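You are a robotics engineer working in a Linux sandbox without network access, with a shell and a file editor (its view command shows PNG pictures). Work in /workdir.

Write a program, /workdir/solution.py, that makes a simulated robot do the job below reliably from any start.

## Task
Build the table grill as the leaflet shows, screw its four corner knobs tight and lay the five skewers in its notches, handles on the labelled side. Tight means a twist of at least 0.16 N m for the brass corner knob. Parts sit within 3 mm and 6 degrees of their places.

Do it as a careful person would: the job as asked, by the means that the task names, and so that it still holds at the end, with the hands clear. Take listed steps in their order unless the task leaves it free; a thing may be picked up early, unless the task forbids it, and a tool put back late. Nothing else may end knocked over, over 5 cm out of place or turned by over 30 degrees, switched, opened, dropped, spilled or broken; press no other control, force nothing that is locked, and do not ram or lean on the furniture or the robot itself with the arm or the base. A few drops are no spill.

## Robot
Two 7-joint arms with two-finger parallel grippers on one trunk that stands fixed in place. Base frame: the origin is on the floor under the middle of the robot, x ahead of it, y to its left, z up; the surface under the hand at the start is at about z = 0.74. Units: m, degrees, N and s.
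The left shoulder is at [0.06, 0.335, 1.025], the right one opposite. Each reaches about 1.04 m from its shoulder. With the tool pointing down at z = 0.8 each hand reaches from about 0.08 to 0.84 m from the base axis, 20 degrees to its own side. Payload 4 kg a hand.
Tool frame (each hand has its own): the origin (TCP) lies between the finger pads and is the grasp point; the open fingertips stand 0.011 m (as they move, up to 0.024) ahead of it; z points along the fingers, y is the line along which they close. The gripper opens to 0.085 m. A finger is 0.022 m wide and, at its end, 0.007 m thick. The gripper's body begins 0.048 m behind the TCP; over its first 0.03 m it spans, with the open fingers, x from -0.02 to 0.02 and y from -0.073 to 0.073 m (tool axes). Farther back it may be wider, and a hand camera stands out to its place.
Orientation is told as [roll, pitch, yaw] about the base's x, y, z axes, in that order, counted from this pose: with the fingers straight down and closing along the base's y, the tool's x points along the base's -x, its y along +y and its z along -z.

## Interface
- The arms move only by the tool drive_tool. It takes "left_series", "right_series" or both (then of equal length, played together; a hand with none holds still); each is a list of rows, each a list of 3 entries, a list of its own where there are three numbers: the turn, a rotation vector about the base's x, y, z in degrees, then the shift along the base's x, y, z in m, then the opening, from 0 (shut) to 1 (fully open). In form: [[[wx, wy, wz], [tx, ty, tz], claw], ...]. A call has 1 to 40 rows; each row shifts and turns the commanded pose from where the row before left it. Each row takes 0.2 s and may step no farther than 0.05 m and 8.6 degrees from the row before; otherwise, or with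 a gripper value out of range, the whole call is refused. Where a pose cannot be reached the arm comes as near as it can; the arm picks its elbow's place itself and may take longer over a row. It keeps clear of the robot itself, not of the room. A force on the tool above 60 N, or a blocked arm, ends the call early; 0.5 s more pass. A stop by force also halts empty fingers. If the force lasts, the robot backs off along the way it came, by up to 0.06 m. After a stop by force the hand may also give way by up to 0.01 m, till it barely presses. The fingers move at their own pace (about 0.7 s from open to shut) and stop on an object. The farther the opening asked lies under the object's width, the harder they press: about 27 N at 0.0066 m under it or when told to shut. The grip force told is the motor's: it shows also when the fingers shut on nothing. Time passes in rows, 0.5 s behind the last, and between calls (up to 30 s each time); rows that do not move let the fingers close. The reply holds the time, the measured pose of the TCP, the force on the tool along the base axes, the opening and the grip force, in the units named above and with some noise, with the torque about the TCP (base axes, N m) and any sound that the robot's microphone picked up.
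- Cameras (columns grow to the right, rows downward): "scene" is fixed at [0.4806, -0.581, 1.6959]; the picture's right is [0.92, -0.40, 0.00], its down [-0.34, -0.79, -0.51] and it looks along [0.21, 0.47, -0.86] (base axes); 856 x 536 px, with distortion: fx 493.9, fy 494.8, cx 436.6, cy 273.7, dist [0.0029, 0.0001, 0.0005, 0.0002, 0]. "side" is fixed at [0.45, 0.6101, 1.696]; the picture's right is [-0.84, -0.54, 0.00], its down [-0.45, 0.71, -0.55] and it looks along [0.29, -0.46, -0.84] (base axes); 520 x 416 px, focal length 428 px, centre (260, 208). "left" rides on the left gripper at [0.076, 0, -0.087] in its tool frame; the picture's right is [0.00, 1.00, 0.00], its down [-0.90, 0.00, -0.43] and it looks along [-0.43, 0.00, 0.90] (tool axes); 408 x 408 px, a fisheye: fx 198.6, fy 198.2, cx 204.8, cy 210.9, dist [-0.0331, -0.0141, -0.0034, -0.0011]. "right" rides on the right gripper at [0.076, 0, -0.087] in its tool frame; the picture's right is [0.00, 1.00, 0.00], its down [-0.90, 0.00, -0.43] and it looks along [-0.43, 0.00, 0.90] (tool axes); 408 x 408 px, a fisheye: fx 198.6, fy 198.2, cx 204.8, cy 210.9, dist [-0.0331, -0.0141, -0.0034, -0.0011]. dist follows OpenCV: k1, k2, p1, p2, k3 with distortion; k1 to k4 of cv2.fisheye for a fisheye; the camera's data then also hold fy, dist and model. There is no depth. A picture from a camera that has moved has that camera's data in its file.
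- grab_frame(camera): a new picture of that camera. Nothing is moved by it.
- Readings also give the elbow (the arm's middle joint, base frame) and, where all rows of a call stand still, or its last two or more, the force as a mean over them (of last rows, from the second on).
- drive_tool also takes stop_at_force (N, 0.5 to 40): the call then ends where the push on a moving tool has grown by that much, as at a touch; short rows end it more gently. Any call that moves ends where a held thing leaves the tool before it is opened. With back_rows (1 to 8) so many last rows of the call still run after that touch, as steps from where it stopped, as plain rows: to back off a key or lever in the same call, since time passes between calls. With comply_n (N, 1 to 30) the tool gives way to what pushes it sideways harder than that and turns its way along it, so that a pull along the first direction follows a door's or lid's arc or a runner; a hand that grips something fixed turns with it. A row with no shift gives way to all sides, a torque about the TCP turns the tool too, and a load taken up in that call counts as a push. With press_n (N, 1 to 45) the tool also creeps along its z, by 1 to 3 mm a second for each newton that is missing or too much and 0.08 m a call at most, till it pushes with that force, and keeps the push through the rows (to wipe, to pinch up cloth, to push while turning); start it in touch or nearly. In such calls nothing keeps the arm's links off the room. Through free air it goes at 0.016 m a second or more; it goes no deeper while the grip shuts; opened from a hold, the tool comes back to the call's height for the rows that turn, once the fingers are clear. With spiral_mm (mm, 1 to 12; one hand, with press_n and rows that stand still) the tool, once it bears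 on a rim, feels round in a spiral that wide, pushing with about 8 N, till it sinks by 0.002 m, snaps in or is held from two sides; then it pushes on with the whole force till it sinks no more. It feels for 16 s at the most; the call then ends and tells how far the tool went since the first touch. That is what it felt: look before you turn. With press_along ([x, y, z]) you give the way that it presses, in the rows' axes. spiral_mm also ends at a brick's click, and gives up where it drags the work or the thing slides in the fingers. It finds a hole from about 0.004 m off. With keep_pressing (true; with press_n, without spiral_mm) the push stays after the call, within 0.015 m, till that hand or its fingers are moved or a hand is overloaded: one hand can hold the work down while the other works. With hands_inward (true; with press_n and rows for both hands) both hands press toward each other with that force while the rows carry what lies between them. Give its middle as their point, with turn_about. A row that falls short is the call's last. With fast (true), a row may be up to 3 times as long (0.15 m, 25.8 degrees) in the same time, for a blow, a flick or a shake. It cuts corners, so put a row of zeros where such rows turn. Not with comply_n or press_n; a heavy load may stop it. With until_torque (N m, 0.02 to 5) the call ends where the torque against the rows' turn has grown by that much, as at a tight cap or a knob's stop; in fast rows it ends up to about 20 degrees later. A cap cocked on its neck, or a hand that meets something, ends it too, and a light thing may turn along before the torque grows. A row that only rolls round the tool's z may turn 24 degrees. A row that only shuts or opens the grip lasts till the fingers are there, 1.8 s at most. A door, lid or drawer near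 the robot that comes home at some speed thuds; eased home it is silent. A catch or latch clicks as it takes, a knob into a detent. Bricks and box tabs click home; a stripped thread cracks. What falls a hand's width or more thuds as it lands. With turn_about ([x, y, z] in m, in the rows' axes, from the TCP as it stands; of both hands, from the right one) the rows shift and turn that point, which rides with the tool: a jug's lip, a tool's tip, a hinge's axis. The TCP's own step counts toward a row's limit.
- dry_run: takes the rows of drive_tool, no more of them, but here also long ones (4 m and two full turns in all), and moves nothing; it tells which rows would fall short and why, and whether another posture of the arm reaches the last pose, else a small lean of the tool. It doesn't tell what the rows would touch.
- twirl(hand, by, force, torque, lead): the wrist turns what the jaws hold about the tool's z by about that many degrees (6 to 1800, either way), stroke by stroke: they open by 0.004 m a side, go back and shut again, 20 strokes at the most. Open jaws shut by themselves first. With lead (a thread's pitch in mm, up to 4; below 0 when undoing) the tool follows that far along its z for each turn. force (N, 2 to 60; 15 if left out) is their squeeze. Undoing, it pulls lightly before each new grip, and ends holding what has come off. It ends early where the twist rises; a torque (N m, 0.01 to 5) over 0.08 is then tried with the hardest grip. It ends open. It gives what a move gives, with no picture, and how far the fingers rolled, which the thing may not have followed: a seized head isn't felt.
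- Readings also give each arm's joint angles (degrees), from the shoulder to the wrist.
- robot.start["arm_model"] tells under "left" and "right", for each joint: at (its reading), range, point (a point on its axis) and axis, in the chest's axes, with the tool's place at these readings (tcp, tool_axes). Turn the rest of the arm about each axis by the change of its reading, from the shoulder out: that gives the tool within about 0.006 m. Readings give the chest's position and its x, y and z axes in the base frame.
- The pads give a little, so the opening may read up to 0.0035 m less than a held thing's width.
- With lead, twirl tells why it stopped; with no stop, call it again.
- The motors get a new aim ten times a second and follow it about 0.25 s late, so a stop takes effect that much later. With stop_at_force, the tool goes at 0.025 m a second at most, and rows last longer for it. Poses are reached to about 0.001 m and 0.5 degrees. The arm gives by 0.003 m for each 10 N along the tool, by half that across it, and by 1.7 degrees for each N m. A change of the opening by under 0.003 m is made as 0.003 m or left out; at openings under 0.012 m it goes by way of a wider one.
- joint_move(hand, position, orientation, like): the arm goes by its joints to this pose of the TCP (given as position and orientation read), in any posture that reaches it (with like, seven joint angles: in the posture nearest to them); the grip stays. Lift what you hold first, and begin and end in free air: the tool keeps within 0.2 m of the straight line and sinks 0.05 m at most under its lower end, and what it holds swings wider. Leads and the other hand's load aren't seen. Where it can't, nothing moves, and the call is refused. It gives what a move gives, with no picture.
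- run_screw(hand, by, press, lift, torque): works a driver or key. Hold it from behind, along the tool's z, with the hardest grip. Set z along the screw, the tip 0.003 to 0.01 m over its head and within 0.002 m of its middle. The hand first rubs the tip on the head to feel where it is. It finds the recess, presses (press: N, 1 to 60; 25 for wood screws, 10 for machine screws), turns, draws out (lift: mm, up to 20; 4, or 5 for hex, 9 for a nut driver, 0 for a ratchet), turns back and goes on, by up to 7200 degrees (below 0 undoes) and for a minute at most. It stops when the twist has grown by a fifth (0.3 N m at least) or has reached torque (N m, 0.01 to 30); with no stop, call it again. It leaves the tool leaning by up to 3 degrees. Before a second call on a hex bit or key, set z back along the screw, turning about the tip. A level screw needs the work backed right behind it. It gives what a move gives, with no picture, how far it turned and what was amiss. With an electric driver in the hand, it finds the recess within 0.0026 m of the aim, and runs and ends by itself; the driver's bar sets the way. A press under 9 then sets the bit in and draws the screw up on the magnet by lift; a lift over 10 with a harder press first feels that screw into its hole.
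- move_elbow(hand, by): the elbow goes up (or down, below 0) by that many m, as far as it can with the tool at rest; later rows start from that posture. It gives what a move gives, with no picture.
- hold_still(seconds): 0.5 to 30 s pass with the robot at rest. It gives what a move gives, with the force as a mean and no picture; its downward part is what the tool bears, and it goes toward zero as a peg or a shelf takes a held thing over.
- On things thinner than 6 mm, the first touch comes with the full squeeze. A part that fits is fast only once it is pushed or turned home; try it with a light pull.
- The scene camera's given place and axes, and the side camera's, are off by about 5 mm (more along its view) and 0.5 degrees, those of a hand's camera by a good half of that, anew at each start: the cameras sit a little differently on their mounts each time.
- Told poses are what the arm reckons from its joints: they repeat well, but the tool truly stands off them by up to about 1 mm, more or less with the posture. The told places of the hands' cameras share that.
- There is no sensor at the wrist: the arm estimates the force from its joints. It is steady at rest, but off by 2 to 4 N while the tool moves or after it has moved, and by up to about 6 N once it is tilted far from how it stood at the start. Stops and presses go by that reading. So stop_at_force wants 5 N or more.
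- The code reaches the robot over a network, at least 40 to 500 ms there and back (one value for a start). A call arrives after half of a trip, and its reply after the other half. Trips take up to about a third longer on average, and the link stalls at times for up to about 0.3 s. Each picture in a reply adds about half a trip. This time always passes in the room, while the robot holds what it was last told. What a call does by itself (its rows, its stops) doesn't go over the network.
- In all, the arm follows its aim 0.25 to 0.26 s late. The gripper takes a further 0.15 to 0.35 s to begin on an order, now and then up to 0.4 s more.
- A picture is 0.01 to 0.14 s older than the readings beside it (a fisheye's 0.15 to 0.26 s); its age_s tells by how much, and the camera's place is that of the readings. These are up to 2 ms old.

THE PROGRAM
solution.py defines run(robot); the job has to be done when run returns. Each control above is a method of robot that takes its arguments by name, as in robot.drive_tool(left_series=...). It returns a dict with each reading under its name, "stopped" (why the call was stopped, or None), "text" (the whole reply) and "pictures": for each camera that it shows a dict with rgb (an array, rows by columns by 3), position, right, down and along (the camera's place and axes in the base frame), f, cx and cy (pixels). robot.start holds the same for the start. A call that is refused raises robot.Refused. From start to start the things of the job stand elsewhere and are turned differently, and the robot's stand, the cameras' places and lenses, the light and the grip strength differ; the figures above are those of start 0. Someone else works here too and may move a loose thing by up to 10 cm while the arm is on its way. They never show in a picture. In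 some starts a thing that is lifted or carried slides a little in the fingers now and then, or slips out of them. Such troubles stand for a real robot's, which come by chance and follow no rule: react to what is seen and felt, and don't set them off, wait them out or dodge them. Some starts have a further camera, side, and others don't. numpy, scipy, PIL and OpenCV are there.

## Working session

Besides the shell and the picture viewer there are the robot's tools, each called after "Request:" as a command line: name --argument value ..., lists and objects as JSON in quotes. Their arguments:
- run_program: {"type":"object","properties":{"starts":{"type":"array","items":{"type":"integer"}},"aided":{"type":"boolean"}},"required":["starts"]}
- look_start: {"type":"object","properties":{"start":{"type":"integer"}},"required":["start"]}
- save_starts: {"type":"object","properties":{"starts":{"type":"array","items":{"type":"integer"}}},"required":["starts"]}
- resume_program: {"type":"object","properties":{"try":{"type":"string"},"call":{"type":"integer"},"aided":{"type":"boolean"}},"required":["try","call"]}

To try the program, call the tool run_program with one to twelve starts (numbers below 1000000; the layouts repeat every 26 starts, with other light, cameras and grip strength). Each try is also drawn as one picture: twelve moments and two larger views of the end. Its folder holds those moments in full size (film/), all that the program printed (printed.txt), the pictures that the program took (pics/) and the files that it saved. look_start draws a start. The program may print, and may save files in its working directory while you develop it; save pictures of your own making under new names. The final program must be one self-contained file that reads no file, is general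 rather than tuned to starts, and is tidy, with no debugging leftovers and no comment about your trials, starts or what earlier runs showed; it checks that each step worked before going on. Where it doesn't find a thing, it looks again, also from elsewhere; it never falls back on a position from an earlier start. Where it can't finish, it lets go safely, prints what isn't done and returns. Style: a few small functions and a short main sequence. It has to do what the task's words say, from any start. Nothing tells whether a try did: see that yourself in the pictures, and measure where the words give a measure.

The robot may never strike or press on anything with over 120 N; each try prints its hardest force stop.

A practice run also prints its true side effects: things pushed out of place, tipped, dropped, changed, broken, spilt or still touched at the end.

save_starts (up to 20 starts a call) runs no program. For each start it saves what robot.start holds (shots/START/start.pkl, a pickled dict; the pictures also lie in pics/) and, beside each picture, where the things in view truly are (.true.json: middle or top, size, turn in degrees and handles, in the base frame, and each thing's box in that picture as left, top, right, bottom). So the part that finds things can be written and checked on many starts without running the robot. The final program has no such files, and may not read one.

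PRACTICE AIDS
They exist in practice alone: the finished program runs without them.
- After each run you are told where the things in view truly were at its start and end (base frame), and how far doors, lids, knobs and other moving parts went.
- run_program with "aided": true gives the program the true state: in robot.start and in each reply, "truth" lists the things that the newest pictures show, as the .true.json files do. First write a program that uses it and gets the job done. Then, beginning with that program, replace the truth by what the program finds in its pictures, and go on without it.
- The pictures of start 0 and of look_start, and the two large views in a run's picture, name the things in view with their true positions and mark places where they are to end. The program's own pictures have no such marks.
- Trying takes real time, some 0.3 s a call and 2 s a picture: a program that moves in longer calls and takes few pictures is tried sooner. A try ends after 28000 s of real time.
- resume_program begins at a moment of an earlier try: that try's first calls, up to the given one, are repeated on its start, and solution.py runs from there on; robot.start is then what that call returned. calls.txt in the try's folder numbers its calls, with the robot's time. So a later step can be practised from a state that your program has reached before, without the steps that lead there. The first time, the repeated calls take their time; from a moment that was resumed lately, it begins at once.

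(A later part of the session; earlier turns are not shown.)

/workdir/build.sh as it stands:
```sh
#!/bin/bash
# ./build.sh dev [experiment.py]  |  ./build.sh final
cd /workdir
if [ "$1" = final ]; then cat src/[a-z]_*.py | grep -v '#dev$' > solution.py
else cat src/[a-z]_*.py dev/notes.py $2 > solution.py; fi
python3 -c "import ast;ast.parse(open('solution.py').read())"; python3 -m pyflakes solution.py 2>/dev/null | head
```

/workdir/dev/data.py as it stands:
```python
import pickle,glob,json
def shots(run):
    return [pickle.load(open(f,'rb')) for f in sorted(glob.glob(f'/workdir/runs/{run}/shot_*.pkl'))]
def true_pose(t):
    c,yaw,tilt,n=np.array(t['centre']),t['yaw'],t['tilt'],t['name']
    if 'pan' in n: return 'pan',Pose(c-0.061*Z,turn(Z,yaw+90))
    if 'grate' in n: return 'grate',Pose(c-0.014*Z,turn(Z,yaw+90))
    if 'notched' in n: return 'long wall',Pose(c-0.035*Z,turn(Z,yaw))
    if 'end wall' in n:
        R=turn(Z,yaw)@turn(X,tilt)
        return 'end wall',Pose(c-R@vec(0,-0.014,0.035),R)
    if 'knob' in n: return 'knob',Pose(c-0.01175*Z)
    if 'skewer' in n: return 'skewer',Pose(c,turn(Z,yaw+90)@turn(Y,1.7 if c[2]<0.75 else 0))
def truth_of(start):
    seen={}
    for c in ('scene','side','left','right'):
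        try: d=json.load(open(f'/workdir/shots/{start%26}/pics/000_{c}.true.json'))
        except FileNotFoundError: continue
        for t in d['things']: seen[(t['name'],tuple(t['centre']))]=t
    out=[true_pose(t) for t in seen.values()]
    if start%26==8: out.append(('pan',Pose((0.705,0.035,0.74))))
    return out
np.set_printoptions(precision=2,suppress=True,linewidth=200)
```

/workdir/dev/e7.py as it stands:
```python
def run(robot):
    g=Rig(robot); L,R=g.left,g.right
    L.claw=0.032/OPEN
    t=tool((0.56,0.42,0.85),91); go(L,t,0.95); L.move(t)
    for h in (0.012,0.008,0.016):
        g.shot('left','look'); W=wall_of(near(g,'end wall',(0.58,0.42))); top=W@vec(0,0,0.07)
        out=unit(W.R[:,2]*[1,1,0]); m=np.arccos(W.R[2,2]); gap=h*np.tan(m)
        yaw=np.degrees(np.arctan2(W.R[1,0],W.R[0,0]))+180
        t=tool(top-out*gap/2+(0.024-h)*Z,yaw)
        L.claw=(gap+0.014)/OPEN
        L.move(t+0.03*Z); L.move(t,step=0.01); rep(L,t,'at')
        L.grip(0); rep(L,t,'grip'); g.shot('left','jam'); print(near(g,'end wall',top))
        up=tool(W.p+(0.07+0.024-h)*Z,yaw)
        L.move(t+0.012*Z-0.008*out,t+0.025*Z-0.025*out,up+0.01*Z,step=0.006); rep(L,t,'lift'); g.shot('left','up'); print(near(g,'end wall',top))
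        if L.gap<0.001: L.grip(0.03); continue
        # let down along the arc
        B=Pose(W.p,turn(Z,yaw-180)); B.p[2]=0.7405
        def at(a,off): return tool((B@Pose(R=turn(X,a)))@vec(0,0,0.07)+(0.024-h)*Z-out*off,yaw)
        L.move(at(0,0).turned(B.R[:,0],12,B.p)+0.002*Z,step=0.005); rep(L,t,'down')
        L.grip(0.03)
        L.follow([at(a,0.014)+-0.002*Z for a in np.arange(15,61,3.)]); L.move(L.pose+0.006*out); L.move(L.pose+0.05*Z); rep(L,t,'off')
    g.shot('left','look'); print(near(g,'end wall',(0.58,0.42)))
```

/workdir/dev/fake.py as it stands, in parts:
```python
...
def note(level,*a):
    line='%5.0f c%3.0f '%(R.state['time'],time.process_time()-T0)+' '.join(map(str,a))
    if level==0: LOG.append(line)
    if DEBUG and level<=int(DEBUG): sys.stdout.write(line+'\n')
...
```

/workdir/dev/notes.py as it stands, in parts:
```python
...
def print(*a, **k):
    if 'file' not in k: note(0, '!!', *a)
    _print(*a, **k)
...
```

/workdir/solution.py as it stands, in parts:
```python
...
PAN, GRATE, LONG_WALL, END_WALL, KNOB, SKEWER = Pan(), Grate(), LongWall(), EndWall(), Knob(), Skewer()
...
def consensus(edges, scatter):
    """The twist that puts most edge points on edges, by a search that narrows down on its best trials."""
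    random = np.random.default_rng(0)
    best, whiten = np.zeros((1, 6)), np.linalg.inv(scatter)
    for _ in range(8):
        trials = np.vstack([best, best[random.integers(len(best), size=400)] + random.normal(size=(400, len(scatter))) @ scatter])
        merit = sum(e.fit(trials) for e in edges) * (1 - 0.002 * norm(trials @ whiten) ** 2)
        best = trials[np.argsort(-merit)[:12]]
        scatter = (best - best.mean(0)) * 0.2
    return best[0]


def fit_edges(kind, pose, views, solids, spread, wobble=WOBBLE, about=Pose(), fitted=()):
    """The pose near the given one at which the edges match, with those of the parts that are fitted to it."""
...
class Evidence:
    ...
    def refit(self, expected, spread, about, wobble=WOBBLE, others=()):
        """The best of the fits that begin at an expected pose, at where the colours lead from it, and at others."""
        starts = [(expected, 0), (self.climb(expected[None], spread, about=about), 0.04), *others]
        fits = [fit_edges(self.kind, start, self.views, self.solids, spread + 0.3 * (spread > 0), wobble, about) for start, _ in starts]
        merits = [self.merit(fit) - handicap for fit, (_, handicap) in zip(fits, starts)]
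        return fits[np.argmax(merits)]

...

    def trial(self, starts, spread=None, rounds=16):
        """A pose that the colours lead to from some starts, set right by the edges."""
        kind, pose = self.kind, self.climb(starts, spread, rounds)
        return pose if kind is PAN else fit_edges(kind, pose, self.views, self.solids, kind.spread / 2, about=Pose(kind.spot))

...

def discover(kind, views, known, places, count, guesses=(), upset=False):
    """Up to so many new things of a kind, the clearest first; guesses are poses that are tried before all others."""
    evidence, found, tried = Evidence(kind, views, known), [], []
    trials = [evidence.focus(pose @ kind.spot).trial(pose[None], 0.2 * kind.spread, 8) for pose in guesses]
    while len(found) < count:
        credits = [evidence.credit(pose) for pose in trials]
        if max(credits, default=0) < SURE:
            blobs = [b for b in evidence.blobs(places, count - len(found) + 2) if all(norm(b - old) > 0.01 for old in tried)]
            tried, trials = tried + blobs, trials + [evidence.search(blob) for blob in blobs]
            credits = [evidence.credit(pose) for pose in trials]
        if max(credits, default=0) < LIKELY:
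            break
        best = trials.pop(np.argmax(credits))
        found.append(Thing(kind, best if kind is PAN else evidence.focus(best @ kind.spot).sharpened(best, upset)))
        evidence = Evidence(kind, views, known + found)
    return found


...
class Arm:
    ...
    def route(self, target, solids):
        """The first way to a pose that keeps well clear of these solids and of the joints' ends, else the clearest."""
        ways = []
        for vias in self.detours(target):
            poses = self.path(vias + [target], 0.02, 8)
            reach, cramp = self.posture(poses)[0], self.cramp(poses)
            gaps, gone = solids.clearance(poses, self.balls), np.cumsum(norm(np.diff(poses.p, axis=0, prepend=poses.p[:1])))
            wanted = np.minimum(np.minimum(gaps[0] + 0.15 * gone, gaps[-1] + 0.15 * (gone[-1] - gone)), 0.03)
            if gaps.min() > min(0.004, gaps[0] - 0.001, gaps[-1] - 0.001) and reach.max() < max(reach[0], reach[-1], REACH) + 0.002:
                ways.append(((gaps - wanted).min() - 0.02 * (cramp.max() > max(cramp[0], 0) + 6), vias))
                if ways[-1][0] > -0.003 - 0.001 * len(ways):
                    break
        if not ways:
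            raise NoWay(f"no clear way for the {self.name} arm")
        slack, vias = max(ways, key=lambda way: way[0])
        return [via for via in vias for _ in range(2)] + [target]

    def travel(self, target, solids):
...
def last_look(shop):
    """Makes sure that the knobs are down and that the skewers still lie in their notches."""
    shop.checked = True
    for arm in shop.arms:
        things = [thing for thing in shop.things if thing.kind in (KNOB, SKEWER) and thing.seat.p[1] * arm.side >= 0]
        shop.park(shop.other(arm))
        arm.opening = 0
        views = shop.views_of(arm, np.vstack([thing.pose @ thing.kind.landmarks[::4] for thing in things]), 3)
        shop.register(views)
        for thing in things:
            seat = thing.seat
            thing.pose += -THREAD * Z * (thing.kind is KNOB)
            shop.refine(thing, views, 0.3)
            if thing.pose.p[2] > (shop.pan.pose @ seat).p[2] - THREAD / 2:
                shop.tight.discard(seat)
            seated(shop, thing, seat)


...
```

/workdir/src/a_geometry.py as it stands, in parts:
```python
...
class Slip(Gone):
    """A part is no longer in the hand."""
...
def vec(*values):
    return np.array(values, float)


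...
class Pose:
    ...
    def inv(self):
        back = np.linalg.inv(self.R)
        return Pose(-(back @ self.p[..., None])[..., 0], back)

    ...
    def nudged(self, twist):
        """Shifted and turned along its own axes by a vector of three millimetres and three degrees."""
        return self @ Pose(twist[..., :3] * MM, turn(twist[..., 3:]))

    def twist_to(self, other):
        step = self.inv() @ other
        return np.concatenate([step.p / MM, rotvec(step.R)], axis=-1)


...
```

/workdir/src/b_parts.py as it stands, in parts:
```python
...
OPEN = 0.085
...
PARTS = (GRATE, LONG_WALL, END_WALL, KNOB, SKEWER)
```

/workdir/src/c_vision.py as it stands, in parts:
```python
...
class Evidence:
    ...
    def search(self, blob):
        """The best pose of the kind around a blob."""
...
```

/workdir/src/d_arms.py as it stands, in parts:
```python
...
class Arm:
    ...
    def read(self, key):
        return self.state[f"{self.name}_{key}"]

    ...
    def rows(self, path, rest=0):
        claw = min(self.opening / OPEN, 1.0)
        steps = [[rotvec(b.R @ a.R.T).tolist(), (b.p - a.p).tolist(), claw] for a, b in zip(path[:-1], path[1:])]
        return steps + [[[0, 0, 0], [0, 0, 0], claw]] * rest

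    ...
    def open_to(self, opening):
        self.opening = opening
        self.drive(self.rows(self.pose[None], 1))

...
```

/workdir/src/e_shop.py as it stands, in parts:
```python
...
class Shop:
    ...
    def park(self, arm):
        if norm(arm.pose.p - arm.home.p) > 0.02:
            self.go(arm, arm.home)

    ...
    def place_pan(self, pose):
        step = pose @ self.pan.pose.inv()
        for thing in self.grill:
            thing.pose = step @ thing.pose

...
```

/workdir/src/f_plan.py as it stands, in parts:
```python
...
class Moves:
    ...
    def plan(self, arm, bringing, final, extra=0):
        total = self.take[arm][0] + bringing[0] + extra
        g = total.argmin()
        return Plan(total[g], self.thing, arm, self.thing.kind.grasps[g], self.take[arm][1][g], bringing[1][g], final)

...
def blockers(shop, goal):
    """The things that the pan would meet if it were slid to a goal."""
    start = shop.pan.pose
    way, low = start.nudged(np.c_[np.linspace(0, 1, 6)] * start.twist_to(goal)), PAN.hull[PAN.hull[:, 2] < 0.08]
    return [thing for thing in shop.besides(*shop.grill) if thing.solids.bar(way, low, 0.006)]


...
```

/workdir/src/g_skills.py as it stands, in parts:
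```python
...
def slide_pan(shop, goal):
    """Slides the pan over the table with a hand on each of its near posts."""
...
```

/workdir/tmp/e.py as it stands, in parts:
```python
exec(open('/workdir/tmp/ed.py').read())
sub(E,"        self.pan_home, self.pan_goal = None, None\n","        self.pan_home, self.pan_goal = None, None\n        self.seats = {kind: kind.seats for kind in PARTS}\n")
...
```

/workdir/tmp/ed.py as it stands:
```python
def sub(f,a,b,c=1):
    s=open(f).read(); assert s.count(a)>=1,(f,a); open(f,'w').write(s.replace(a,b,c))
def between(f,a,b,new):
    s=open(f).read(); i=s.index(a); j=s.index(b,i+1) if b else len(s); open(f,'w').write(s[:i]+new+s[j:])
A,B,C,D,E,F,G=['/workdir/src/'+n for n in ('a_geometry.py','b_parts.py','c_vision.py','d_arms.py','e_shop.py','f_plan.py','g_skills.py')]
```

```bash
cd /workdir && ls dev; grep -l "slipped" runs/*/log.txt 2>/dev/null | while read f; do echo $f; grep -B3 -A8 "slipped" $f | grep -v "travel\|merits" | cut -c1-150 | head -7; done; cat dev/notes.py | head -70; grep -c . dev/x2*.py
```

```text
base.py
data.py
e1.py
e10.py
e11.py
e2.py
e3.py
e4.py
e5.py
e6.py
e7.py
e8.py
e9.py
fake.py
hand.py
lg.py
motion.py
notes.py
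offline.py
pk.py
vw.py
vw2.py
x.py
x20.py
x23.py
x24.py
x25.py
runs/022_start1/log.txt
 418 c104 p81   slid [-0.7 -0.2 -0.1 -0.7  0.9  1.7] 1.21
 418 c104 p81   held long wall [639. -17. 912.] err [ 0.1 -0.7  0.7] yaw 0.2 tilt 0.5/1.0
 418 c104 p81   line up 0.097 [ 0.9 -0.5 -0.3 -0.3  0.5  0. ]
 423 c104 p81 !! While fitting long wall 2: the long wall has slipped from the hand.
 437 c105 p84     long wall 0.99
 437 c107 p84   found long wall [639. -14. 815.] err [0.3 0.2 0. ] yaw -0.1 tilt 0.3/0.0
 437 c107 p84 plan long wall right 0.2 True [639. -14. 815.] lean 11 slant 0 
runs/022_start15/log.txt
2253 c254 p186   refined 0.79 0.95 skewer [ 700. -122.  762.] err [-0.1 -1.2  2. ] yaw -0.1 tilt 0.3/0.0
2261 c254 p186   gap 0.0147 short [ 0.1 -0.1  0.6  0.  -0.  -0. ]
2266 c255 p186 !! While fitting skewer 1: the skewer has slipped from the hand.
2275 c258 p189     skewer 0.84 0.75 0.42 0.18 0.13 0.02 0.00
2275 c258 p189   found skewer [662.  41. 848.] err [-0.8 -4.  -0.2] yaw 4.3 tilt 3.5/57.0
2275 c258 p189 plan skewer left 0.1 True [575.  79. 842.] lean 0 slant 0 
--
runs/022_start20/log.txt
1218 c170 p103   refined 0.82 0.76 knob [615. 150. 752.] err [-0.5  0.1 -0.4] yaw 0.0 tilt 0.0/0.0
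1231 c170 p103   gap 0.024 short [ 1.2 -1.1  0.7 -0.3 -0.1  0.2]
1235 c170 p103 !! While fitting knob 3: the knob has slipped from the hand.
1244 c173 p106     knob 0.62 -0.08 -0.26 -1.51 -29.55
1244 c179 p106   found knob [600. 153. 751.] err [ 0.4 -0.7 -0.6] yaw 0.0 tilt 90.0/90.0
1244 c179 p106     shut in? skewer inf
1244 c180 p106 plan knob right 0.9 True [ 542. -485.  752.] lean 16 slant 0 
runs/022_start6/log.txt
1259 c192 p122 stuck right stopped in row 8 (right hand): the arm was blocked; the commanded pose is now the measured one [0.702, -0.1692, 0.8885] [-0
1259 c192 p122 !! While fitting knob 2: the right arm stopped short: stopped in row 8 (right hand): the arm was blocked; the commanded pose is now the
1263 c192 p122 !! While fitting knob 2: the knob has slipped from the hand.
1270 c194 p125     knob 0.40 0.36 0.03 0.03 -0.21 -0.27
--
1322 c209 p138   refined 0.87 1.12 knob [767.  80. 862.] err [-0.4 -0.7 -0.3] yaw 0.0 tilt 0.0/0.0
1332 c209 p138   gap 0.024 short [-0.1  0.2  0.6  0.   0.2  0.1]
runs/023_start0/log.txt
 119 c109 p23   gap 0.0232 short [ 0.  -0.7  0.7 -0.  -0.  -0. ]
 124 c109 p23 STAGED DROP knob [ 584. -134.  925.]
 125 c109 p23 !! While fitting knob 1: the knob has slipped from the hand.
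 138 c111 p26     knob 0.82 0.82 0.40 0.40 0.01 -0.24 -29.82
 138 c114 p26   found knob [ 541. -207.  752.] err [ 0.2 -0.4  0.3] yaw 0.0 tilt 0.0/0.0
 138 c115 p26 plan knob left 1.3 True [ 541. -207.  752.] lean 16 slant 0 
--
runs/023_start4/log.txt
 139 c101 p23   gap 0.024 short [ 0.4 -0.4 -0.4  0.1  0.   0.3]
 144 c101 p23 STAGED DROP knob [748. -47. 920.]
 146 c101 p23 !! While fitting knob 1: the knob has slipped from the hand.
 157 c103 p26     knob 0.92 0.40 0.40 0.40 -0.25 -0.62 -0.77
 157 c105 p26   found knob [ 738. -129.  751.] err [-0.1 -0.9 -0.5] yaw 0.0 tilt 0.0/0.0
 157 c107 p26 plan knob left 2.3 True [ 537. -257.  750.] lean 16 slant 0 
--
runs/023_start5/log.txt
 138 c109 p23   gap 0.0119 short [-1.3  0.6  0.2  0.   0.3  0. ]
 143 c109 p23 STAGED DROP grate [655. 340. 928.]
 145 c109 p23 !! While fitting grate 1: the grate has slipped from the hand.
 154 c112 p26     grate 0.86 0.86 0.86 0.46 0.26
 154 c114 p26   found grate [646. 430. 753.] err [-0.2  0.3 -1. ] yaw 0.4 tilt 0.5/0.0
 154 c114 p26 plan grate left 0.7 True [646. 430. 745.] lean 10 slant 0 
--
runs/023_start8/log.txt
 140 c 94 p23   gap 0.002 short [-0.8  0.4  0.1  0.1  0.1 -0.1]
 146 c 95 p23 STAGED DROP long wall [641. 212. 970.]
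 147 c 95 p23 !! While fitting long wall 1: the long wall has slipped from the hand.
 162 c 98 p26     long wall 0.95 0.59 0.55 0.28 -0.02
 162 c 99 p26   found long wall [661. 207. 752.] err [-1.2  0.3  0.5] yaw 0.4 tilt 109.9/109.0
 162 c100 p26 plan long wall left 7.3 True [670. 297. 777.] lean 44 slant 0 
--
runs/023_start9/log.txt
 198 c104 p35   gap 0.0021 short [-0.1  0.1 -0.2 -0.3 -0.1 -0. ]
 203 c104 p35 STAGED DROP end wall [581. -54. 946.]
 205 c104 p35 !! While fitting end wall 1: the end wall has slipped from the hand.
 217 c106 p38     end wall 0.25 0.20 0.19 -0.01 -0.09
--
 296 c118 p51   gap 0.0021 short [ 0.4 -0.  -0.  -0.3  0.  -0.1]
 303 c118 p51 STAGED DROP end wall [680. -58. 892.]
runs/025_start36/log.txt
 218 c115 p34   refined 0.95 1.01 grate [660. 426. 753.] err [ 0.6  1.1 -0.6] yaw -0.2 tilt 0.2/0.0
 229 c115 p34   gap 0.0118 short [ 0.1  0.5  0.2 -0.2 -0.4 -0.2]
 234 c116 p34 !! While fitting grate 2: the grate has slipped from the hand.
 242 c118 p37     grate 1.01 1.00 0.97 0.39
 242 c120 p37   found grate [639. 428. 754.] err [ 1.2  0.2 -0.1] yaw -0.2 tilt 0.1/0.0
 242 c120 p37     shut in? end wall 0.0
 242 c120 p37     shut in? end wall 0.2
runs/025_start42/log.txt
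1295 c265 p116 stuck right stopped in row 4 (right hand): the arm was blocked; the commanded pose is now the measured one [0.63, 0.0122, 0.8846] [1.8,
1295 c265 p116 !! While fitting knob 4: the right arm stopped short: stopped in row 4 (right hand): the arm was blocked; the commanded pose is now the
1299 c266 p116 !! While fitting knob 4: the knob has slipped from the hand.
1306 c267 p119     knob 0.54 0.42 -0.15 -0.17
1306 c268 p119   found knob [635.  -0. 855.] err [ -4.5  -4.3 -38.3] yaw 0.0 tilt 0.0/1.0
1306 c269 p119 plan knob right 1.1 True [635.  -0. 855.] lean 10 slant 0 
--
runs/027_start56/log.txt
1004 c216 p103   refined 0.84 0.97 knob [ 878. -290.  750.] 
1014 c216 p103   gap 0.0236 short [-0.1  0.7 -0.3 -0.2 -0.2 -0. ]
1017 c216 p103 !! While fitting knob 3: the knob has slipped from the hand.
1018 c216 p103   elbow right [0.3919, -0.149, 1.209]
1028 c218 p106     knob 0.86 0.40 0.40 -29.25 -29.52
1028 c222 p106   found knob [ 880. -284.  751.] 
1028 c223 p106     shut in? skewer 2.5
runs/027_start69/log.txt
 559 c212 p81   refined 1.18 1.33 end wall [544. 234. 761.] 
 568 c212 p81   gap 0.0072 short [ 0.1  0.  -0.7 -0.1  0.4 -0.1]
 571 c212 p81 !! While fitting end wall 2: the end wall has slipped from the hand.
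 578 c214 p84     end wall 1.33 1.33 1.33 0.14
 578 c215 p84   found end wall [561. 234. 751.] 
 578 c215 p84     shut in? knob 2.7
 578 c216 p84     shut in? skewer 2.6
runs/028_start58/log.txt
1254 c234 p110   refined 0.95 1.10 knob [ 653. -508.  752.] 
1266 c234 p110   gap 0.0238 short [ 0.3  0.3  0.1  0.2 -0.1  0. ]
1269 c234 p110 !! While fitting knob 4: the knob has slipped from the hand.
1278 c235 p113     knob 0.70 0.68 -0.03 -29.78
1278 c239 p113   found knob [ 578. -523.  753.] 
1278 c244 p113 plan knob right 11.1 False [ 578. -523.  753.] lean 90 slant 0 [ 502. -178.  752.]


import pickle, time
np.set_printoptions(precision=1, suppress=True, linewidth=200)
DEV = dict(n=0, shop=None, log=None)
def start_notes(shop):
    DEV['shop'] = shop; DEV['log'] = open('log.txt', 'w')
def note(level, *a):
    if DEV['shop'] is None: return
    line = '%4.0f c%3.0f p%d ' % (DEV['shop'].arms[0].state['time'], time.process_time(), DEV['n']) + '  ' * level + ' '.join(map(str, a))
    print(line, file=DEV['log'], flush=True)
_print = print
def print(*a, **k):
    if 'file' not in k: note(0, '!!', *a)
    _print(*a, **k)
def keep_picture(shop, arm, picture):
    DEV['n'] += 1
    st = {k: v for k, v in arm.state.items() if k not in ('pictures', 'arm_model')}
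    pic = dict(picture); pic['rgb'] = cv2.imencode('.png', picture['rgb'])[1]
    d = dict(arm=arm.name, pic=pic, state=st, others=shop.other(arm).body,
             arms={a.name: (a.eye.p, a.eye.R, a.bias, a.white) for a in shop.arms},
             things=[(t.kind.name, np.array(t.pose.p), np.array(t.pose.R), t.seat is not None, t is arm.load) for t in shop.things])
    pickle.dump(d, open('p%03d.pkl' % DEV['n'], 'wb'))
    DEV.setdefault('truth', []).insert(0, st.get('truth') or [])
TRUE = {'pan': ('pan', (0, 0, 0.061), 90), 'grate': ('grate', (0, 0, 0.014), 90), 'long wall': ('notched', (0, 0, 0.035), 0),
        'end wall': ('end wall', (0, -0.014, 0.035), 0), 'knob': ('knob', (0, 0, 0.01175), None), 'skewer': ('skewer', (0, 0, 0), 90)}
def judge(shop, thing, tag, level=1):
    key, centre, dyaw = TRUE[thing.kind.name]; c = thing.pose @ vec(*centre); text = ''
    lists = DEV.get('truth', [])[:40 if tag == 'found' else 2]
    near = [t for l in lists for t in l if key in t['name']]
    if near:
        t = min(near, key=lambda t: round(norm(t['centre'] - c), 2 + (tag == 'found')) if tag == 'found' else norm(t['centre'] - c) > 0.02)
        if norm(t['centre'] - c) > 0.02: t = min(near, key=lambda t: norm(t['centre'] - c))
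        yaw = np.degrees(np.arctan2(thing.pose.x[1], thing.pose.x[0]))
        text = 'err %s yaw %.1f tilt %.1f/%.1f' % ((c - t['centre']) * 1000, 0 if dyaw is None else (yaw - t['yaw'] - dyaw + 90) % 180 - 90, angle(thing.pose.z, Z), t['tilt'])
    note(level, tag, thing.kind.name, (c * 1000).round(), text)
KEYS = {0: [0.4419, 0.1268, 1.0612], 1: [0.4462, 0.1102, 1.0862], 2: [0.5416, 0.0495, 1.0967], 3: [0.5029, 0.2048, 1.0571], 4: [0.495, 0.2255, 1.0127], 5: [0.4924, 0.2299, 1.0405], 6: [0.5216, 0.1518, 1.0177], 7: [0.5286, 0.1261, 1.0177], 8: [0.4113, 0.2056, 1.0898], 9: [0.4223, 0.181, 1.1117], 10: [0.4531, 0.0794, 1.0262], 11: [0.4995, 0.2139, 1.0402], 12: [0.5112, 0.1847, 1.033], 13: [0.4725, 0.2691, 1.0501], 14: [0.4883, 0.2399, 1.0089], 15: [0.4676, 0.2768, 1.0192], 16: [0.4636, 0.2835, 1.1047], 17: [0.4733, 0.2674, 1.0507], 18: [0.4199, 0.1867, 1.0712], 19: [0.4407, 0.1301, 1.0624], 20: [0.4416, 0.1284, 1.0755], 21: [0.4907, 0.2334, 1.0686], 22: [0.4777, 0.26, 1.056], 23: [0.4461, 0.1105, 1.1121], 24: [0.3246, 0.5567, 1.0609], 25: [0.4935, 0.2263, 1.0649]}

def knob_truth(arm):
    if not arm.state.get("truth"): return None
    r = arm.robot.grab_frame(camera=arm.name)
    return [(t['centre'], t['yaw']) for t in r.get('truth', []) if 'knob' in t['name'] and norm(t['centre'] - arm.pose.p) < 0.04 or 'pan' in t['name']]
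dev/x20.py:78
dev/x23.py:39
dev/x24.py:6
dev/x25.py:5
```

```bash
cd /workdir && for s in 027_start56 027_start69 028_start58; do python3 - <<E
import re
L=open('/workdir/runs/$s/log.txt').read().split('\n')
t=[int(l.split()[0]) for l in L if 'slipped' in l][0]
C=open('/workdir/runs/$s/calls.txt').read().split('\n')
for l in C:
    m=re.search(r'(\d+\.\d+) ?s',l)
    if m and t-6<float(m.group(1))<t+1: print('$s',l[:200])
E
done; head -3 runs/028_start58/calls.txt | cut -c1-200; grep -h "slid \[" runs/02[78]_*/log.txt | python3 -c "
import sys,re,numpy as np
A=np.array([[float(x) for x in re.search(r'\[(.*?)\]',l).group(1).split()] for l in sys.stdin])
print(len(A)); big=A[(np.abs(A[:,[0,2]]).max(1)>3.5)|(np.abs(A[:,4])>4)]; print(big)"
```

```text
027_start56 434 1011.2 s drive_tool
027_start56 435 1013.2 s drive_tool
027_start56 436 1014.5 s drive_tool
027_start56 437 1016.6 s drive_tool
027_start69 274 567.3 s drive_tool
027_start69 275 568.5 s drive_tool
027_start69 276 570.8 s drive_tool
028_start58 523 1264.7 s drive_tool
028_start58 524 1266.2 s drive_tool
028_start58 525 1268.8 s drive_tool
1 5.3 s drive_tool
2 11.4 s drive_tool
3 11.6 s grab_frame
785
[[ -0.2  -0.4  -4.7   0.2  -0.2  -0.3]
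 [  1.2   0.1  -5.4  -0.4   0.1  -0.7]
 [  2.3  -0.1  -6.8   0.1  -0.3   0.3]
 [  1.6   0.4  -5.5   0.   -0.5  -0.2]
 [  0.1  -0.2  -4.4  -0.1   0.2  -0. ]
 [  2.1   0.2  -6.6  -0.   -0.3  -0.6]
 [  3.7  -0.3  -1.3  -0.1   0.1  -0.2]
 [  3.   -0.1  -3.8  -0.    0.8   0.1]
 [  5.5  -0.3  -0.5  -0.8 -10.5  -0.2]
 [  1.5   0.9  -7.1  -0.1  -0.1   0. ]
 [ -3.6   0.3   0.5   0.1   8.6  -0.1]
 [ -4.3   0.4   0.8   0.3   9.9  -0.1]
 [  6.5   0.1  -5.9   0.4  -0.3   0.1]
 [  1.8   0.5   2.3   0.2  -9.5   0.3]]
```

```bash
cd /workdir && cat dev/x23.py && python3 - <<'E'
exec(open('/workdir/tmp/ed.py').read())
import re
for f in (C,E):
    s=open(f).read()
    s=re.sub(r'\bstarts\b','seeds',s)
    s=s.replace('for start, _ in seeds','for seed, _ in seeds').replace('fit_edges(self.kind, start, self.views','fit_edges(self.kind, seed, self.views')
    s=s.replace('narrows down on its best trials','narrows down on its best samples').replace('.trial(','.follow(').replace('def trial(','def follow(')
    i=s.find('def discover(')
    s=(re.sub(r'\btrials\b','samples',s[:i])+re.sub(r'\btrials\b','poses',s[i:])) if i>0 else s
    open(f,'w').write(s)
sub(G,"things = [thing for thing in shop.things if thing.kind in (KNOB, SKEWER) and thing.seat.p[1]","things = [thing for thing in shop.grill if thing.kind in (KNOB, SKEWER) and thing.seat.p[1]")
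sub(D,"""        slack, vias = max(ways, key=lambda way: way[0])
        note(2, 'travel', self.name, len(ways), len(vias), '%.3f' % slack)  #dev
""","""        vias = max(ways, key=lambda way: way[0])[1]
        note(2, 'travel', self.name, len(ways), len(vias), '%.3f' % max(w[0] for w in ways))  #dev
""")
E
./build.sh final; python3 tmp/lint.py; awk 'length>128 {print FILENAME":"FNR": "$0}' solution.py
```

```text
_undone, _fit, _shut_in = undone, fit, shut_in
EX = dict(key=None, drops=collections.Counter())
MIX = {1: 'K', 10: 'K', 24: 'K', 15: 'LS', 19: 'LS', 7: 'LS', 0: 'k', 4: 'k', 8: 'L', 9: 'E', 5: 'GS', 20: 'LS'}
DROPS = {0: {KNOB: 5}, 4: {KNOB: 5}, 8: {LONG_WALL: 2}, 9: {END_WALL: 3}, 5: {GRATE: 2, SKEWER: 3}}
def undone(shop):
    if EX['key'] is None:
        EX['key'] = min(KEYS, key=lambda k: norm(vec(*KEYS[k]) - shop.arms[0].read('position')))
    mix = MIX[EX['key']]; words = {'K': 'knob', 'k': 'fitting knob', 'L': 'long', 'S': 'skewer', 'E': 'end', 'G': 'grate'}
    if EX['key'] == 5: mix = 'GS'
    if shop.arms[0].state['time'] > 850: return {}
    return {n: s for n, s in _undone(shop).items() if 'finding' in n or any(words[m] in n for m in mix)}
def shut_in(shop, kind):
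    return [t for t in _shut_in(shop, kind) if t.kind is SKEWER] if MIX[EX['key']] == 'LS' else []
def plan_slide(shop, kind, seat, old=plan_slide):
    return old(shop, kind, seat) if kind in (GRATE, LONG_WALL) else shop.pan.pose
def fit(shop, arm, seat):
    thing = arm.load
    if EX['drops'][thing.kind] < DROPS.get(EX['key'], {}).get(thing.kind, 0):
        EX['drops'][thing.kind] += 1
        f = Fitting(shop, arm, seat)
        rows = arm.rows(arm.path(arm.route(f.above(thing.kind.hover) @ arm.hold, shop.obstacles(arm))))
        n = min(len(rows) - 1, 2 + 2 * (EX['drops'][thing.kind] % 3))
        rows = rows[:n] + [[r[0], r[1], (arm.gap + 0.015) / OPEN] for r in rows[n:n + 3]]
        arm.opening = arm.gap + 0.015
        arm.drive(rows)
        thing.pose, arm.load = arm.pose @ arm.hold.inv(), None
        note(0, 'STAGED DROP', thing.kind.name, (thing.middle * 1000).round())
        arm.open_to(0)
        raise Slip(thing)
    return _fit(shop, arm, seat)
def withdraw(shop, old=withdraw):
    old(shop)
    if EX['key'] in (0, 20):
        arm = shop.arms[EX['key'] == 20]
        shop.go(arm, hand_down((0.62, 0.2 * arm.side, 0.98), 100, 20, 0))
        note(0, 'before', arm.read('joint angles'), arm.pose.twist_to(arm.reckon(np.array([arm.read('joint angles')]))[0]))
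        arm.unwind(shop.obstacles(arm))
        note(0, 'after', arm.read('joint angles'), arm.pose.twist_to(arm.reckon(np.array([arm.read('joint angles')]))[0]))
        shop.park(arm)
undefined []
never used ['run']
attrs never read set()
unused in lookalikes {'upset'}
max line 146 over 130: 19 over 120: 59
solution.py:517:     grasps = [g for x, depth in grid((0, -22, 22), (38, 46)) for g in pinches(x, depth, 0.002, range(0, 56, 11), abs(x) / 30 + depth / 8 - 4.75)]
solution.py:556:     grasps = [g for depth in (2, 5) for g in pinches(0, depth, 0.024, (0, 5, 10, 16, 24, 32, 40), 0.8 * (depth - 2), play=0.014)]
solution.py:557:     grasps += [g for skew, step in ((0, 15), (30, 30), (-30, 30), (60, 60), (-60, 60), (90, 360), (-90, 360)) for lean in range(0, 181, step)
solution.py:558:                for g in pinches(0, 7.75, 0.024, [0], 3 + 4 * abs(sin(2 * skew)), spun(Y, lean, 0.01175 * Z) @ spun(X, skew, 0.01175 * Z),
solution.py:565:         """It may stand or lean, and unless it is on a stud it may lie on its head or its side, where its edges show less well."""
solution.py:566:         ways = ((0, 360, 0), (45, 45, 0.15), (180, 360, -0.06 * upset), (90, 15, -0.08 * upset))[:2 if pose.p[2] > TABLE + 0.1 else 4]
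solution.py:734:         keep = view.sees(pose @ seat @ points) & ((faces_a != faces_b) | (faces_a & (dot(a, b) < 0.7) & (not kind.outline_only)))
solution.py:780:         samples = np.vstack([best, best[random.integers(len(best), size=400)] + random.normal(size=(400, len(scatter))) @ scatter])
solution.py:913:         fits = [fit_edges(self.kind, seed, self.views, self.solids, spread + 0.3 * (spread > 0), wobble, about) for seed, _ in seeds]
solution.py:920:         return self.best_twin(self.refit(pose, scale * kind.spread, Pose(kind.spot), others=[*kind.lookalikes(pose, upset), *guesses]))
solution.py:934:             votes, voters = votes + weight * layers[LAYER[kind.colour]].take(at), voters + weight * layers[LAYER["open"]].take(at)
solution.py:1132:             if self.load is not None and self.opening == 0 and ("left the tool" in str(stopped) or self.gap < 0.4 * self.grasp.width):
solution.py:1183:             if gaps.min() > min(0.004, gaps[0] - 0.001, gaps[-1] - 0.001) and reach.max() < max(reach[0], reach[-1], REACH) + 0.002:
solution.py:1207:         model, pose = self.state["arm_model"][self.name], Pose(self.state["chest position"], np.transpose(self.state["chest axes"]))
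solution.py:1222:             self.call("joint_move", hand=self.name, position=pose.p.tolist(), orientation=orientation.tolist(), like=joints.tolist())
solution.py:1381:         parts = [(Evidence(thing.kind, views, others), thing.seat) for thing in self.grill if thing.kind in (GRATE, LONG_WALL, END_WALL)]
solution.py:1403:         contrasts = label_contrasts(self.pan.pose, views) or label_contrasts(self.pan.pose, self.look_around(self.pan.pose.p, 4))
solution.py:1450:         seats = [(pose, -0.03) for pose in (self.pan.pose @ seat for seat in self.seats[kind]) if norm(pose.p - thing.pose.p) < 0.012]
solution.py:1470:         return np.mean([edge_share(thing.kind, step @ thing.pose, views, solids_of(self.besides(thing)).at(step)) for thing in frame])
solution.py:1475:         fit = functools.partial(fit_edges, PAN, solids=solids_of(self.besides(self.pan)), fitted=walls if len(walls) == 4 else ())
solution.py:1558:             onward = min((efforts(arm, kind, rest, self.solids, True, fewest(cost, 24))[0] + cost).min() for arm, (cost, _) in self.bring.items())
solution.py:1592:     for size, way in itertools.product((0.015, 0.03), (X, -X, Y, -Y)) if options[0][0] > 2 * EASY and len(shop.grill) < 6 else ():
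solution.py:1602:         built = [Thing(PAN, shop.pan_home)] + [Thing(k, shop.pan_home @ seat) for k in PARTS[:index + 1] for seat in shop.seats[k]]
solution.py:1615:             if other.kind in PARTS and other.tries < 3 and solids_of(things).gaps(other.pose, other.kind.hull).min(initial=1) < 0.04:
solution.py:1892:         return [[(0 * X).tolist(), [0, 0, 0], opening / OPEN]] + [[(degrees * tool.z).tolist(), [0, 0, 0], opening / OPEN]] * (half // 12)
solution.py:1951:         for thing in itertools.chain(crowding(shop, loose), shut_in(shop, kind), blockers(shop, shop.pan_goal) if slide else ()):
solution.py:1979:     held, rests = np.array([grasp is arm.plan.grasp for grasp in thing.kind.grasps]), itertools.islice(free_rests(shop, thing), 60)
```

```bash
cd /workdir && cat > dev/x29.py <<'E'

EX = dict(rng=None, carries=collections.Counter(), plan={}, due=None, push=None)
def undone(shop, old=undone):
    if EX['rng'] is None:
        seed = int(shop.arms[0].robot.start['pictures']['left']['rgb'].astype(np.int64).sum())
        rng = EX['rng'] = np.random.default_rng(seed)
        EX['plan'] = {k: 1 + rng.integers(len(k.seats)) for k in PARTS}
        EX['push'] = (1, 3, 4, 5, 99, 99, 99, 99, 99, 99)[rng.integers(10)]
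        note(0, 'STAGE', {k.name: int(v) for k, v in EX['plan'].items()}, EX['push'])
    if shop.arms[0].state['time'] > 4200:
        print('TIME LIMIT', list(old(shop))); return {}
    return old(shop)
def carry(shop, things, seat, aside=False, old=carry):
    if len(shop.grill) == EX['push'] and not aside:
        EX['push'] = None
        before = shop.pan.pose
        goals = [before.nudged(vec(x, y, 0, 0, 0, a)) for x, y, a in ((45, 25, 6), (45, -25, -6), (40, 0, 0), (-35, 15, 4), (0, 30, 0), (0, -30, 0))]
        goals = [g for g in goals if not blockers(shop, g)]
        if goals:
            slide_pan(shop, goals[0])
            note(0, 'STAGED PUSH', before.twist_to(shop.pan.pose))
            for arm in shop.arms: shop.park(arm)
            shop.place_pan(before)
    return old(shop, things, seat, aside)
def pick(shop, plan, views, old=pick):
    EX['due'] = None
    old(shop, plan, views)
    kind = plan.thing.kind
    EX['carries'][kind] += 1
    if EX['carries'][kind] == EX['plan'][kind]:
        EX['due'] = int(EX['rng'].integers(4, 22))
def drive(self, rows, old=Arm.drive, **options):
    if self.load is not None and EX['due'] is not None and self.opening == 0:
        if len(rows) > EX['due'] or options:
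            n, thing, EX['due'] = 0 if options else EX['due'], self.load, None
            self.opening = min(self.gap + 0.012, OPEN)
            old(self, rows[:n] + [[r[0], r[1], self.opening / OPEN] for r in rows[n:n + 2]])
            thing.pose, self.load = self.pose @ self.hold.inv(), None
            note(0, 'STAGED DROP', thing.kind.name, n, (thing.middle * 1000).round())
            self.open_to(0)
            raise Slip(thing)
        EX['due'] -= len(rows)
    return old(self, rows, **options)
Arm.drive = drive
E
./build.sh dev dev/x29.py; python3 dev/fake.py 5 | tail -3
```

```text
5 ok t1353 c55 relays 1 slides 0 maxcost 7.6
        225 c 11 drawn out [15.  0.  0.]
```

Request:
run_program --starts '[76,77,78,79,80,83,86,89,91,93,96,99]'

```text
start 76: the program ran to its end; ended at 2314 s after 1056 calls; force stops 0; side effects: none; picture: runs/029_start76/film.png
truly, at the start (base frame, m): notched grill wall middle [0.72, 0.195, 0.778], turned 0.0 degrees; grill end wall middle [0.537, 0.042, 0.747], turned -104.0 degrees; cast charcoal grate middle [0.648, 0.372, 0.754], turned -74.0 degrees; notched grill wall middle [0.72, 0.247, 0.778], turned 0.0 degrees; grill end wall middle [0.654, -0.037, 0.747], turned 93.0 degrees; cast charcoal grate middle [0.837, 0.346, 0.754], turned -175.0 degrees; dark-handled skewer middle [0.75, -0.227, 0.76], turned -90.0 degrees; dark-handled skewer middle [0.701, -0.176, 0.745], turned -88.0 degrees; dark-handled skewer middle [0.75, -0.315, 0.76], turned -90.0 degrees; dark-handled skewer middle [0.75, -0.359, 0.76], turned -90.0 degrees; dark-handled skewer middle [0.749, -0.501, 0.745], turned -51.0 degrees; brass corner knob middle [0.58, -0.27, 0.752], turned -95.0 degrees; brass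 corner knob middle [0.548, -0.075, 0.752], turned 55.0 degrees; brass corner knob middle [0.589, -0.374, 0.752], turned 135.0 degrees; brass corner knob middle [0.59, -0.427, 0.752], turned -136.0 degrees
truly, at the end (base frame, m): notched grill wall middle [0.814, -0.02, 0.815], turned 90.0 degrees; grill end wall middle [0.747, -0.163, 0.815], turned 0.0 degrees; cast charcoal grate middle [0.75, -0.082, 0.788], turned -90.0 degrees; notched grill wall middle [0.685, -0.018, 0.815], turned -90.0 degrees; grill end wall middle [0.751, 0.125, 0.815], turned 180.0 degrees; cast charcoal grate middle [0.75, 0.04, 0.788], turned 89.0 degrees; dark-handled skewer middle [0.729, -0.018, 0.842], turned -91.0 degrees; dark-handled skewer middle [0.727, -0.106, 0.842], turned -91.0 degrees; dark-handled skewer middle [0.73, 0.07, 0.842], turned -91.0 degrees; dark-handled skewer middle [0.729, 0.026, 0.842], turned -91.0 degrees; dark-handled skewer middle [0.728, -0.063, 0.842], turned -91.0 degrees; brass corner knob middle [0.815, 0.11, 0.862], turned -91.0 degrees; brass corner knob middle [0.683, -0.149, 0.862], turned 85.0 degrees; brass corner knob middle [0.685, 0.111, 0.862], turned 114.0 degrees; brass corner knob middle [0.813, -0.15, 0.862], turned 163.0 degrees
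While fitting grate 1: the grate has slipped from the hand.
While fitting grate 1: the grate has slipped from the hand.
While fitting long wall 2: the long wall has slipped from the hand.
While fitting end wall 1: the end wall has slipped from the hand.
While fitting knob 1: the knob has slipped from the hand.
While fitting skewer 5: the skewer has slipped from the hand.
While fitting skewer 5: the left arm stopped short: stopped in row 3 (left hand): the held thing left the tool; the commanded pose is now the measured one.
The grill is built, its knobs are tight and the skewers lie in it.

start 77: the program ran to its end; ended at 784 s after 345 calls; force stops 0; side effects: none; picture: runs/029_start77/film.png
truly, at the start (base frame, m): notched grill wall middle [0.67, 0.345, 0.778], turned 0.0 degrees; grill end wall middle [0.561, 0.201, 0.751], turned 90.0 degrees; cast charcoal grate middle [0.56, 0.522, 0.754], turned -61.0 degrees; notched grill wall middle [0.67, 0.397, 0.778], turned 0.0 degrees; grill end wall middle [0.541, 0.055, 0.778], turned -90.0 degrees; cast charcoal grate middle [0.823, 0.537, 0.754], turned 113.0 degrees; dark-handled skewer middle [0.726, -0.049, 0.745], turned -89.0 degrees; dark-handled skewer middle [0.7, -0.121, 0.76], turned -90.0 degrees; dark-handled skewer middle [0.7, -0.165, 0.76], turned -90.0 degrees; dark-handled skewer middle [0.7, -0.209, 0.76], turned -90.0 degrees; dark-handled skewer middle [0.7, -0.253, 0.76], turned -90.0 degrees; brass corner knob middle [0.618, -0.287, 0.752], turned 83.0 degrees; brass corner knob middle [0.793, -0.355, 0.752], turned -21.0 degrees; brass corner knob middle [0.717, -0.365, 0.752], turned 63.0 degrees; brass corner knob middle [0.542, -0.284, 0.752], turned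 34.0 degrees; table grill pan middle [0.705, 0.135, 0.801], turned -90.0 degrees
truly, at the end (base frame, m): notched grill wall middle [0.67, 0.345, 0.778], turned 0.0 degrees; grill end wall middle [0.611, 0.661, 0.747], turned -99.0 degrees; cast charcoal grate middle [0.746, 0.093, 0.788], turned -86.0 degrees; notched grill wall middle [0.67, 0.397, 0.778], turned 0.0 degrees; grill end wall middle [0.541, 0.055, 0.778], turned -90.0 degrees; cast charcoal grate middle [0.738, 0.214, 0.788], turned 94.0 degrees; dark-handled skewer middle [0.709, 0.604, 0.745], turned -11.0 degrees; dark-handled skewer middle [0.7, -0.121, 0.76], turned -90.0 degrees; dark-handled skewer middle [0.7, -0.165, 0.76], turned -90.0 degrees; dark-handled skewer middle [0.7, -0.209, 0.76], turned -90.0 degrees; dark-handled skewer middle [0.7, -0.253, 0.76], turned -90.0 degrees; brass corner knob middle [0.618, -0.287, 0.752], turned 83.0 degrees; brass corner knob middle [0.793, -0.355, 0.752], turned -21.0 degrees; brass corner knob middle [0.717, -0.365, 0.752], turned 63.0 degrees; brass corner knob middle [0.542, -0.284, 0.752], turned 34.0 degrees
While fitting grate 1: the right arm stopped short: out of reach.
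While fitting grate 1: the right arm stopped short: out of reach.
While fitting grate 1: the grate has slipped from the hand.
While fitting long wall 1: the right arm stopped short: out of reach.
While fitting long wall 1: the right arm stopped short: out of reach.
While fitting long wall 1: the right arm stopped short: out of reach.
While fitting long wall 1: the right arm stopped short: out of reach.
While fitting long wall 1: the right arm stopped short: out of reach.
While fitting long wall 1: the right arm stopped short: out of reach.
While fitting long wall 1: the right arm stopped short: out of reach.
While fitting long wall 1: the right arm stopped short: out of reach.
While fitting long wall 1: the right arm stopped short: out of reach.
While fitting long wall 1: the right arm stopped short: out of reach.
While fitting long wall 1: the right arm stopped short: out of reach.
While fitting long wall 1: the right arm stopped short: out of reach.
Not done: fitting long wall 1, fitting long wall 2, fitting end wall 1, fitting end wall 2, fitting knob 1, tightening knob 1, fitting knob 2, tightening knob 2, fitting knob 3, tightening knob 3, fitting knob 4, tightening knob 4, fitting skewer 1, fitting skewer 2, fitting skewer 3, fitting skewer 4, fitting skewer 5, the last look.

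start 78: the program ran to its end; ended at 826 s after 328 calls; force stops 0; side effects: none; picture: runs/029_start78/film.png
truly, at the start (base frame, m): notched grill wall middle [0.67, 0.245, 0.778], turned 0.0 degrees; grill end wall middle [0.562, 0.093, 0.761], turned -115.0 degrees; cast charcoal grate middle [0.62, 0.429, 0.754], turned 28.0 degrees; notched grill wall middle [0.67, 0.297, 0.778], turned 0.0 degrees; grill end wall middle [0.546, -0.06, 0.761], turned 114.0 degrees; cast charcoal grate middle [0.928, 0.384, 0.754], turned 109.0 degrees; dark-handled skewer middle [0.7, -0.177, 0.76], turned -90.0 degrees; dark-handled skewer middle [0.7, -0.221, 0.76], turned -90.0 degrees; dark-handled skewer middle [0.7, -0.265, 0.76], turned -90.0 degrees; dark-handled skewer middle [0.7, -0.309, 0.76], turned -90.0 degrees; dark-handled skewer middle [0.656, -0.418, 0.745], turned -70.0 degrees; brass corner knob middle [0.492, -0.363, 0.752], turned -129.0 degrees; brass corner knob middle [0.54, -0.207, 0.752], turned -166.0 degrees; brass corner knob middle [0.877, -0.113, 0.752], turned -56.0 degrees; brass corner knob middle [0.542, -0.335, 0.752], turned -87.0 degrees; table grill pan middle [0.705, 0.035, 0.801], turned -90.0 degrees
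truly, at the end (base frame, m): notched grill wall middle [0.77, 0.035, 0.815], turned -90.0 degrees; grill end wall middle [0.562, 0.093, 0.761], turned -115.0 degrees; cast charcoal grate middle [0.706, -0.026, 0.788], turned 90.0 degrees; notched grill wall middle [0.669, 0.36, 0.741], turned -1.0 degrees; grill end wall middle [0.546, -0.06, 0.761], turned 114.0 degrees; cast charcoal grate middle [0.706, 0.095, 0.788], turned 90.0 degrees; dark-handled skewer middle [0.7, -0.177, 0.76], turned -90.0 degrees; dark-handled skewer middle [0.7, -0.221, 0.76], turned -90.0 degrees; dark-handled skewer middle [0.7, -0.265, 0.76], turned -90.0 degrees; dark-handled skewer middle [0.7, -0.309, 0.76], turned -90.0 degrees; dark-handled skewer middle [0.656, -0.418, 0.745], turned -70.0 degrees; brass corner knob middle [0.492, -0.363, 0.752], turned -129.0 degrees; brass corner knob middle [0.54, -0.207, 0.752], turned -166.0 degrees; brass corner knob middle [0.877, -0.113, 0.752], turned -56.0 degrees; brass corner knob middle [0.542, -0.335, 0.752], turned -87.0 degrees
While fitting grate 1: the grate has slipped from the hand.
While fitting long wall 2: the long wall has slipped from the hand.
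While fitting long wall 2: the fingers met something on the way to the long wall.
While fitting long wall 2: the fingers met something on the way to the long wall.
While fitting long wall 2: the fingers met something on the way to the long wall.
While fitting long wall 2: the fingers met something on the way to the long wall.
While fitting long wall 2: the fingers met something on the way to the long wall.
While fitting long wall 2: the fingers met something on the way to the long wall.
While fitting long wall 2: the fingers met something on the way to the long wall.
While fitting long wall 2: the fingers met something on the way to the long wall.
While fitting long wall 2: the fingers met something on the way to the long wall.
While fitting long wall 2: the fingers met something on the way to the long wall.
While fitting long wall 2: the fingers met something on the way to the long wall.
Not done: fitting long wall 2, fitting end wall 1, fitting end wall 2, fitting knob 1, tightening knob 1, fitting knob 2, tightening knob 2, fitting knob 3, tightening knob 3, fitting knob 4, tightening knob 4, fitting skewer 1, fitting skewer 2, fitting skewer 3, fitting skewer 4, fitting skewer 5, the last look.

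start 79: the program ran to its end; ended at 599 s after 293 calls; force stops 0; side effects: mg wall0 on the floor; mg grate0 was dropped, not set down; mg wall0 was dropped, not set down; picture: runs/029_start79/film.png
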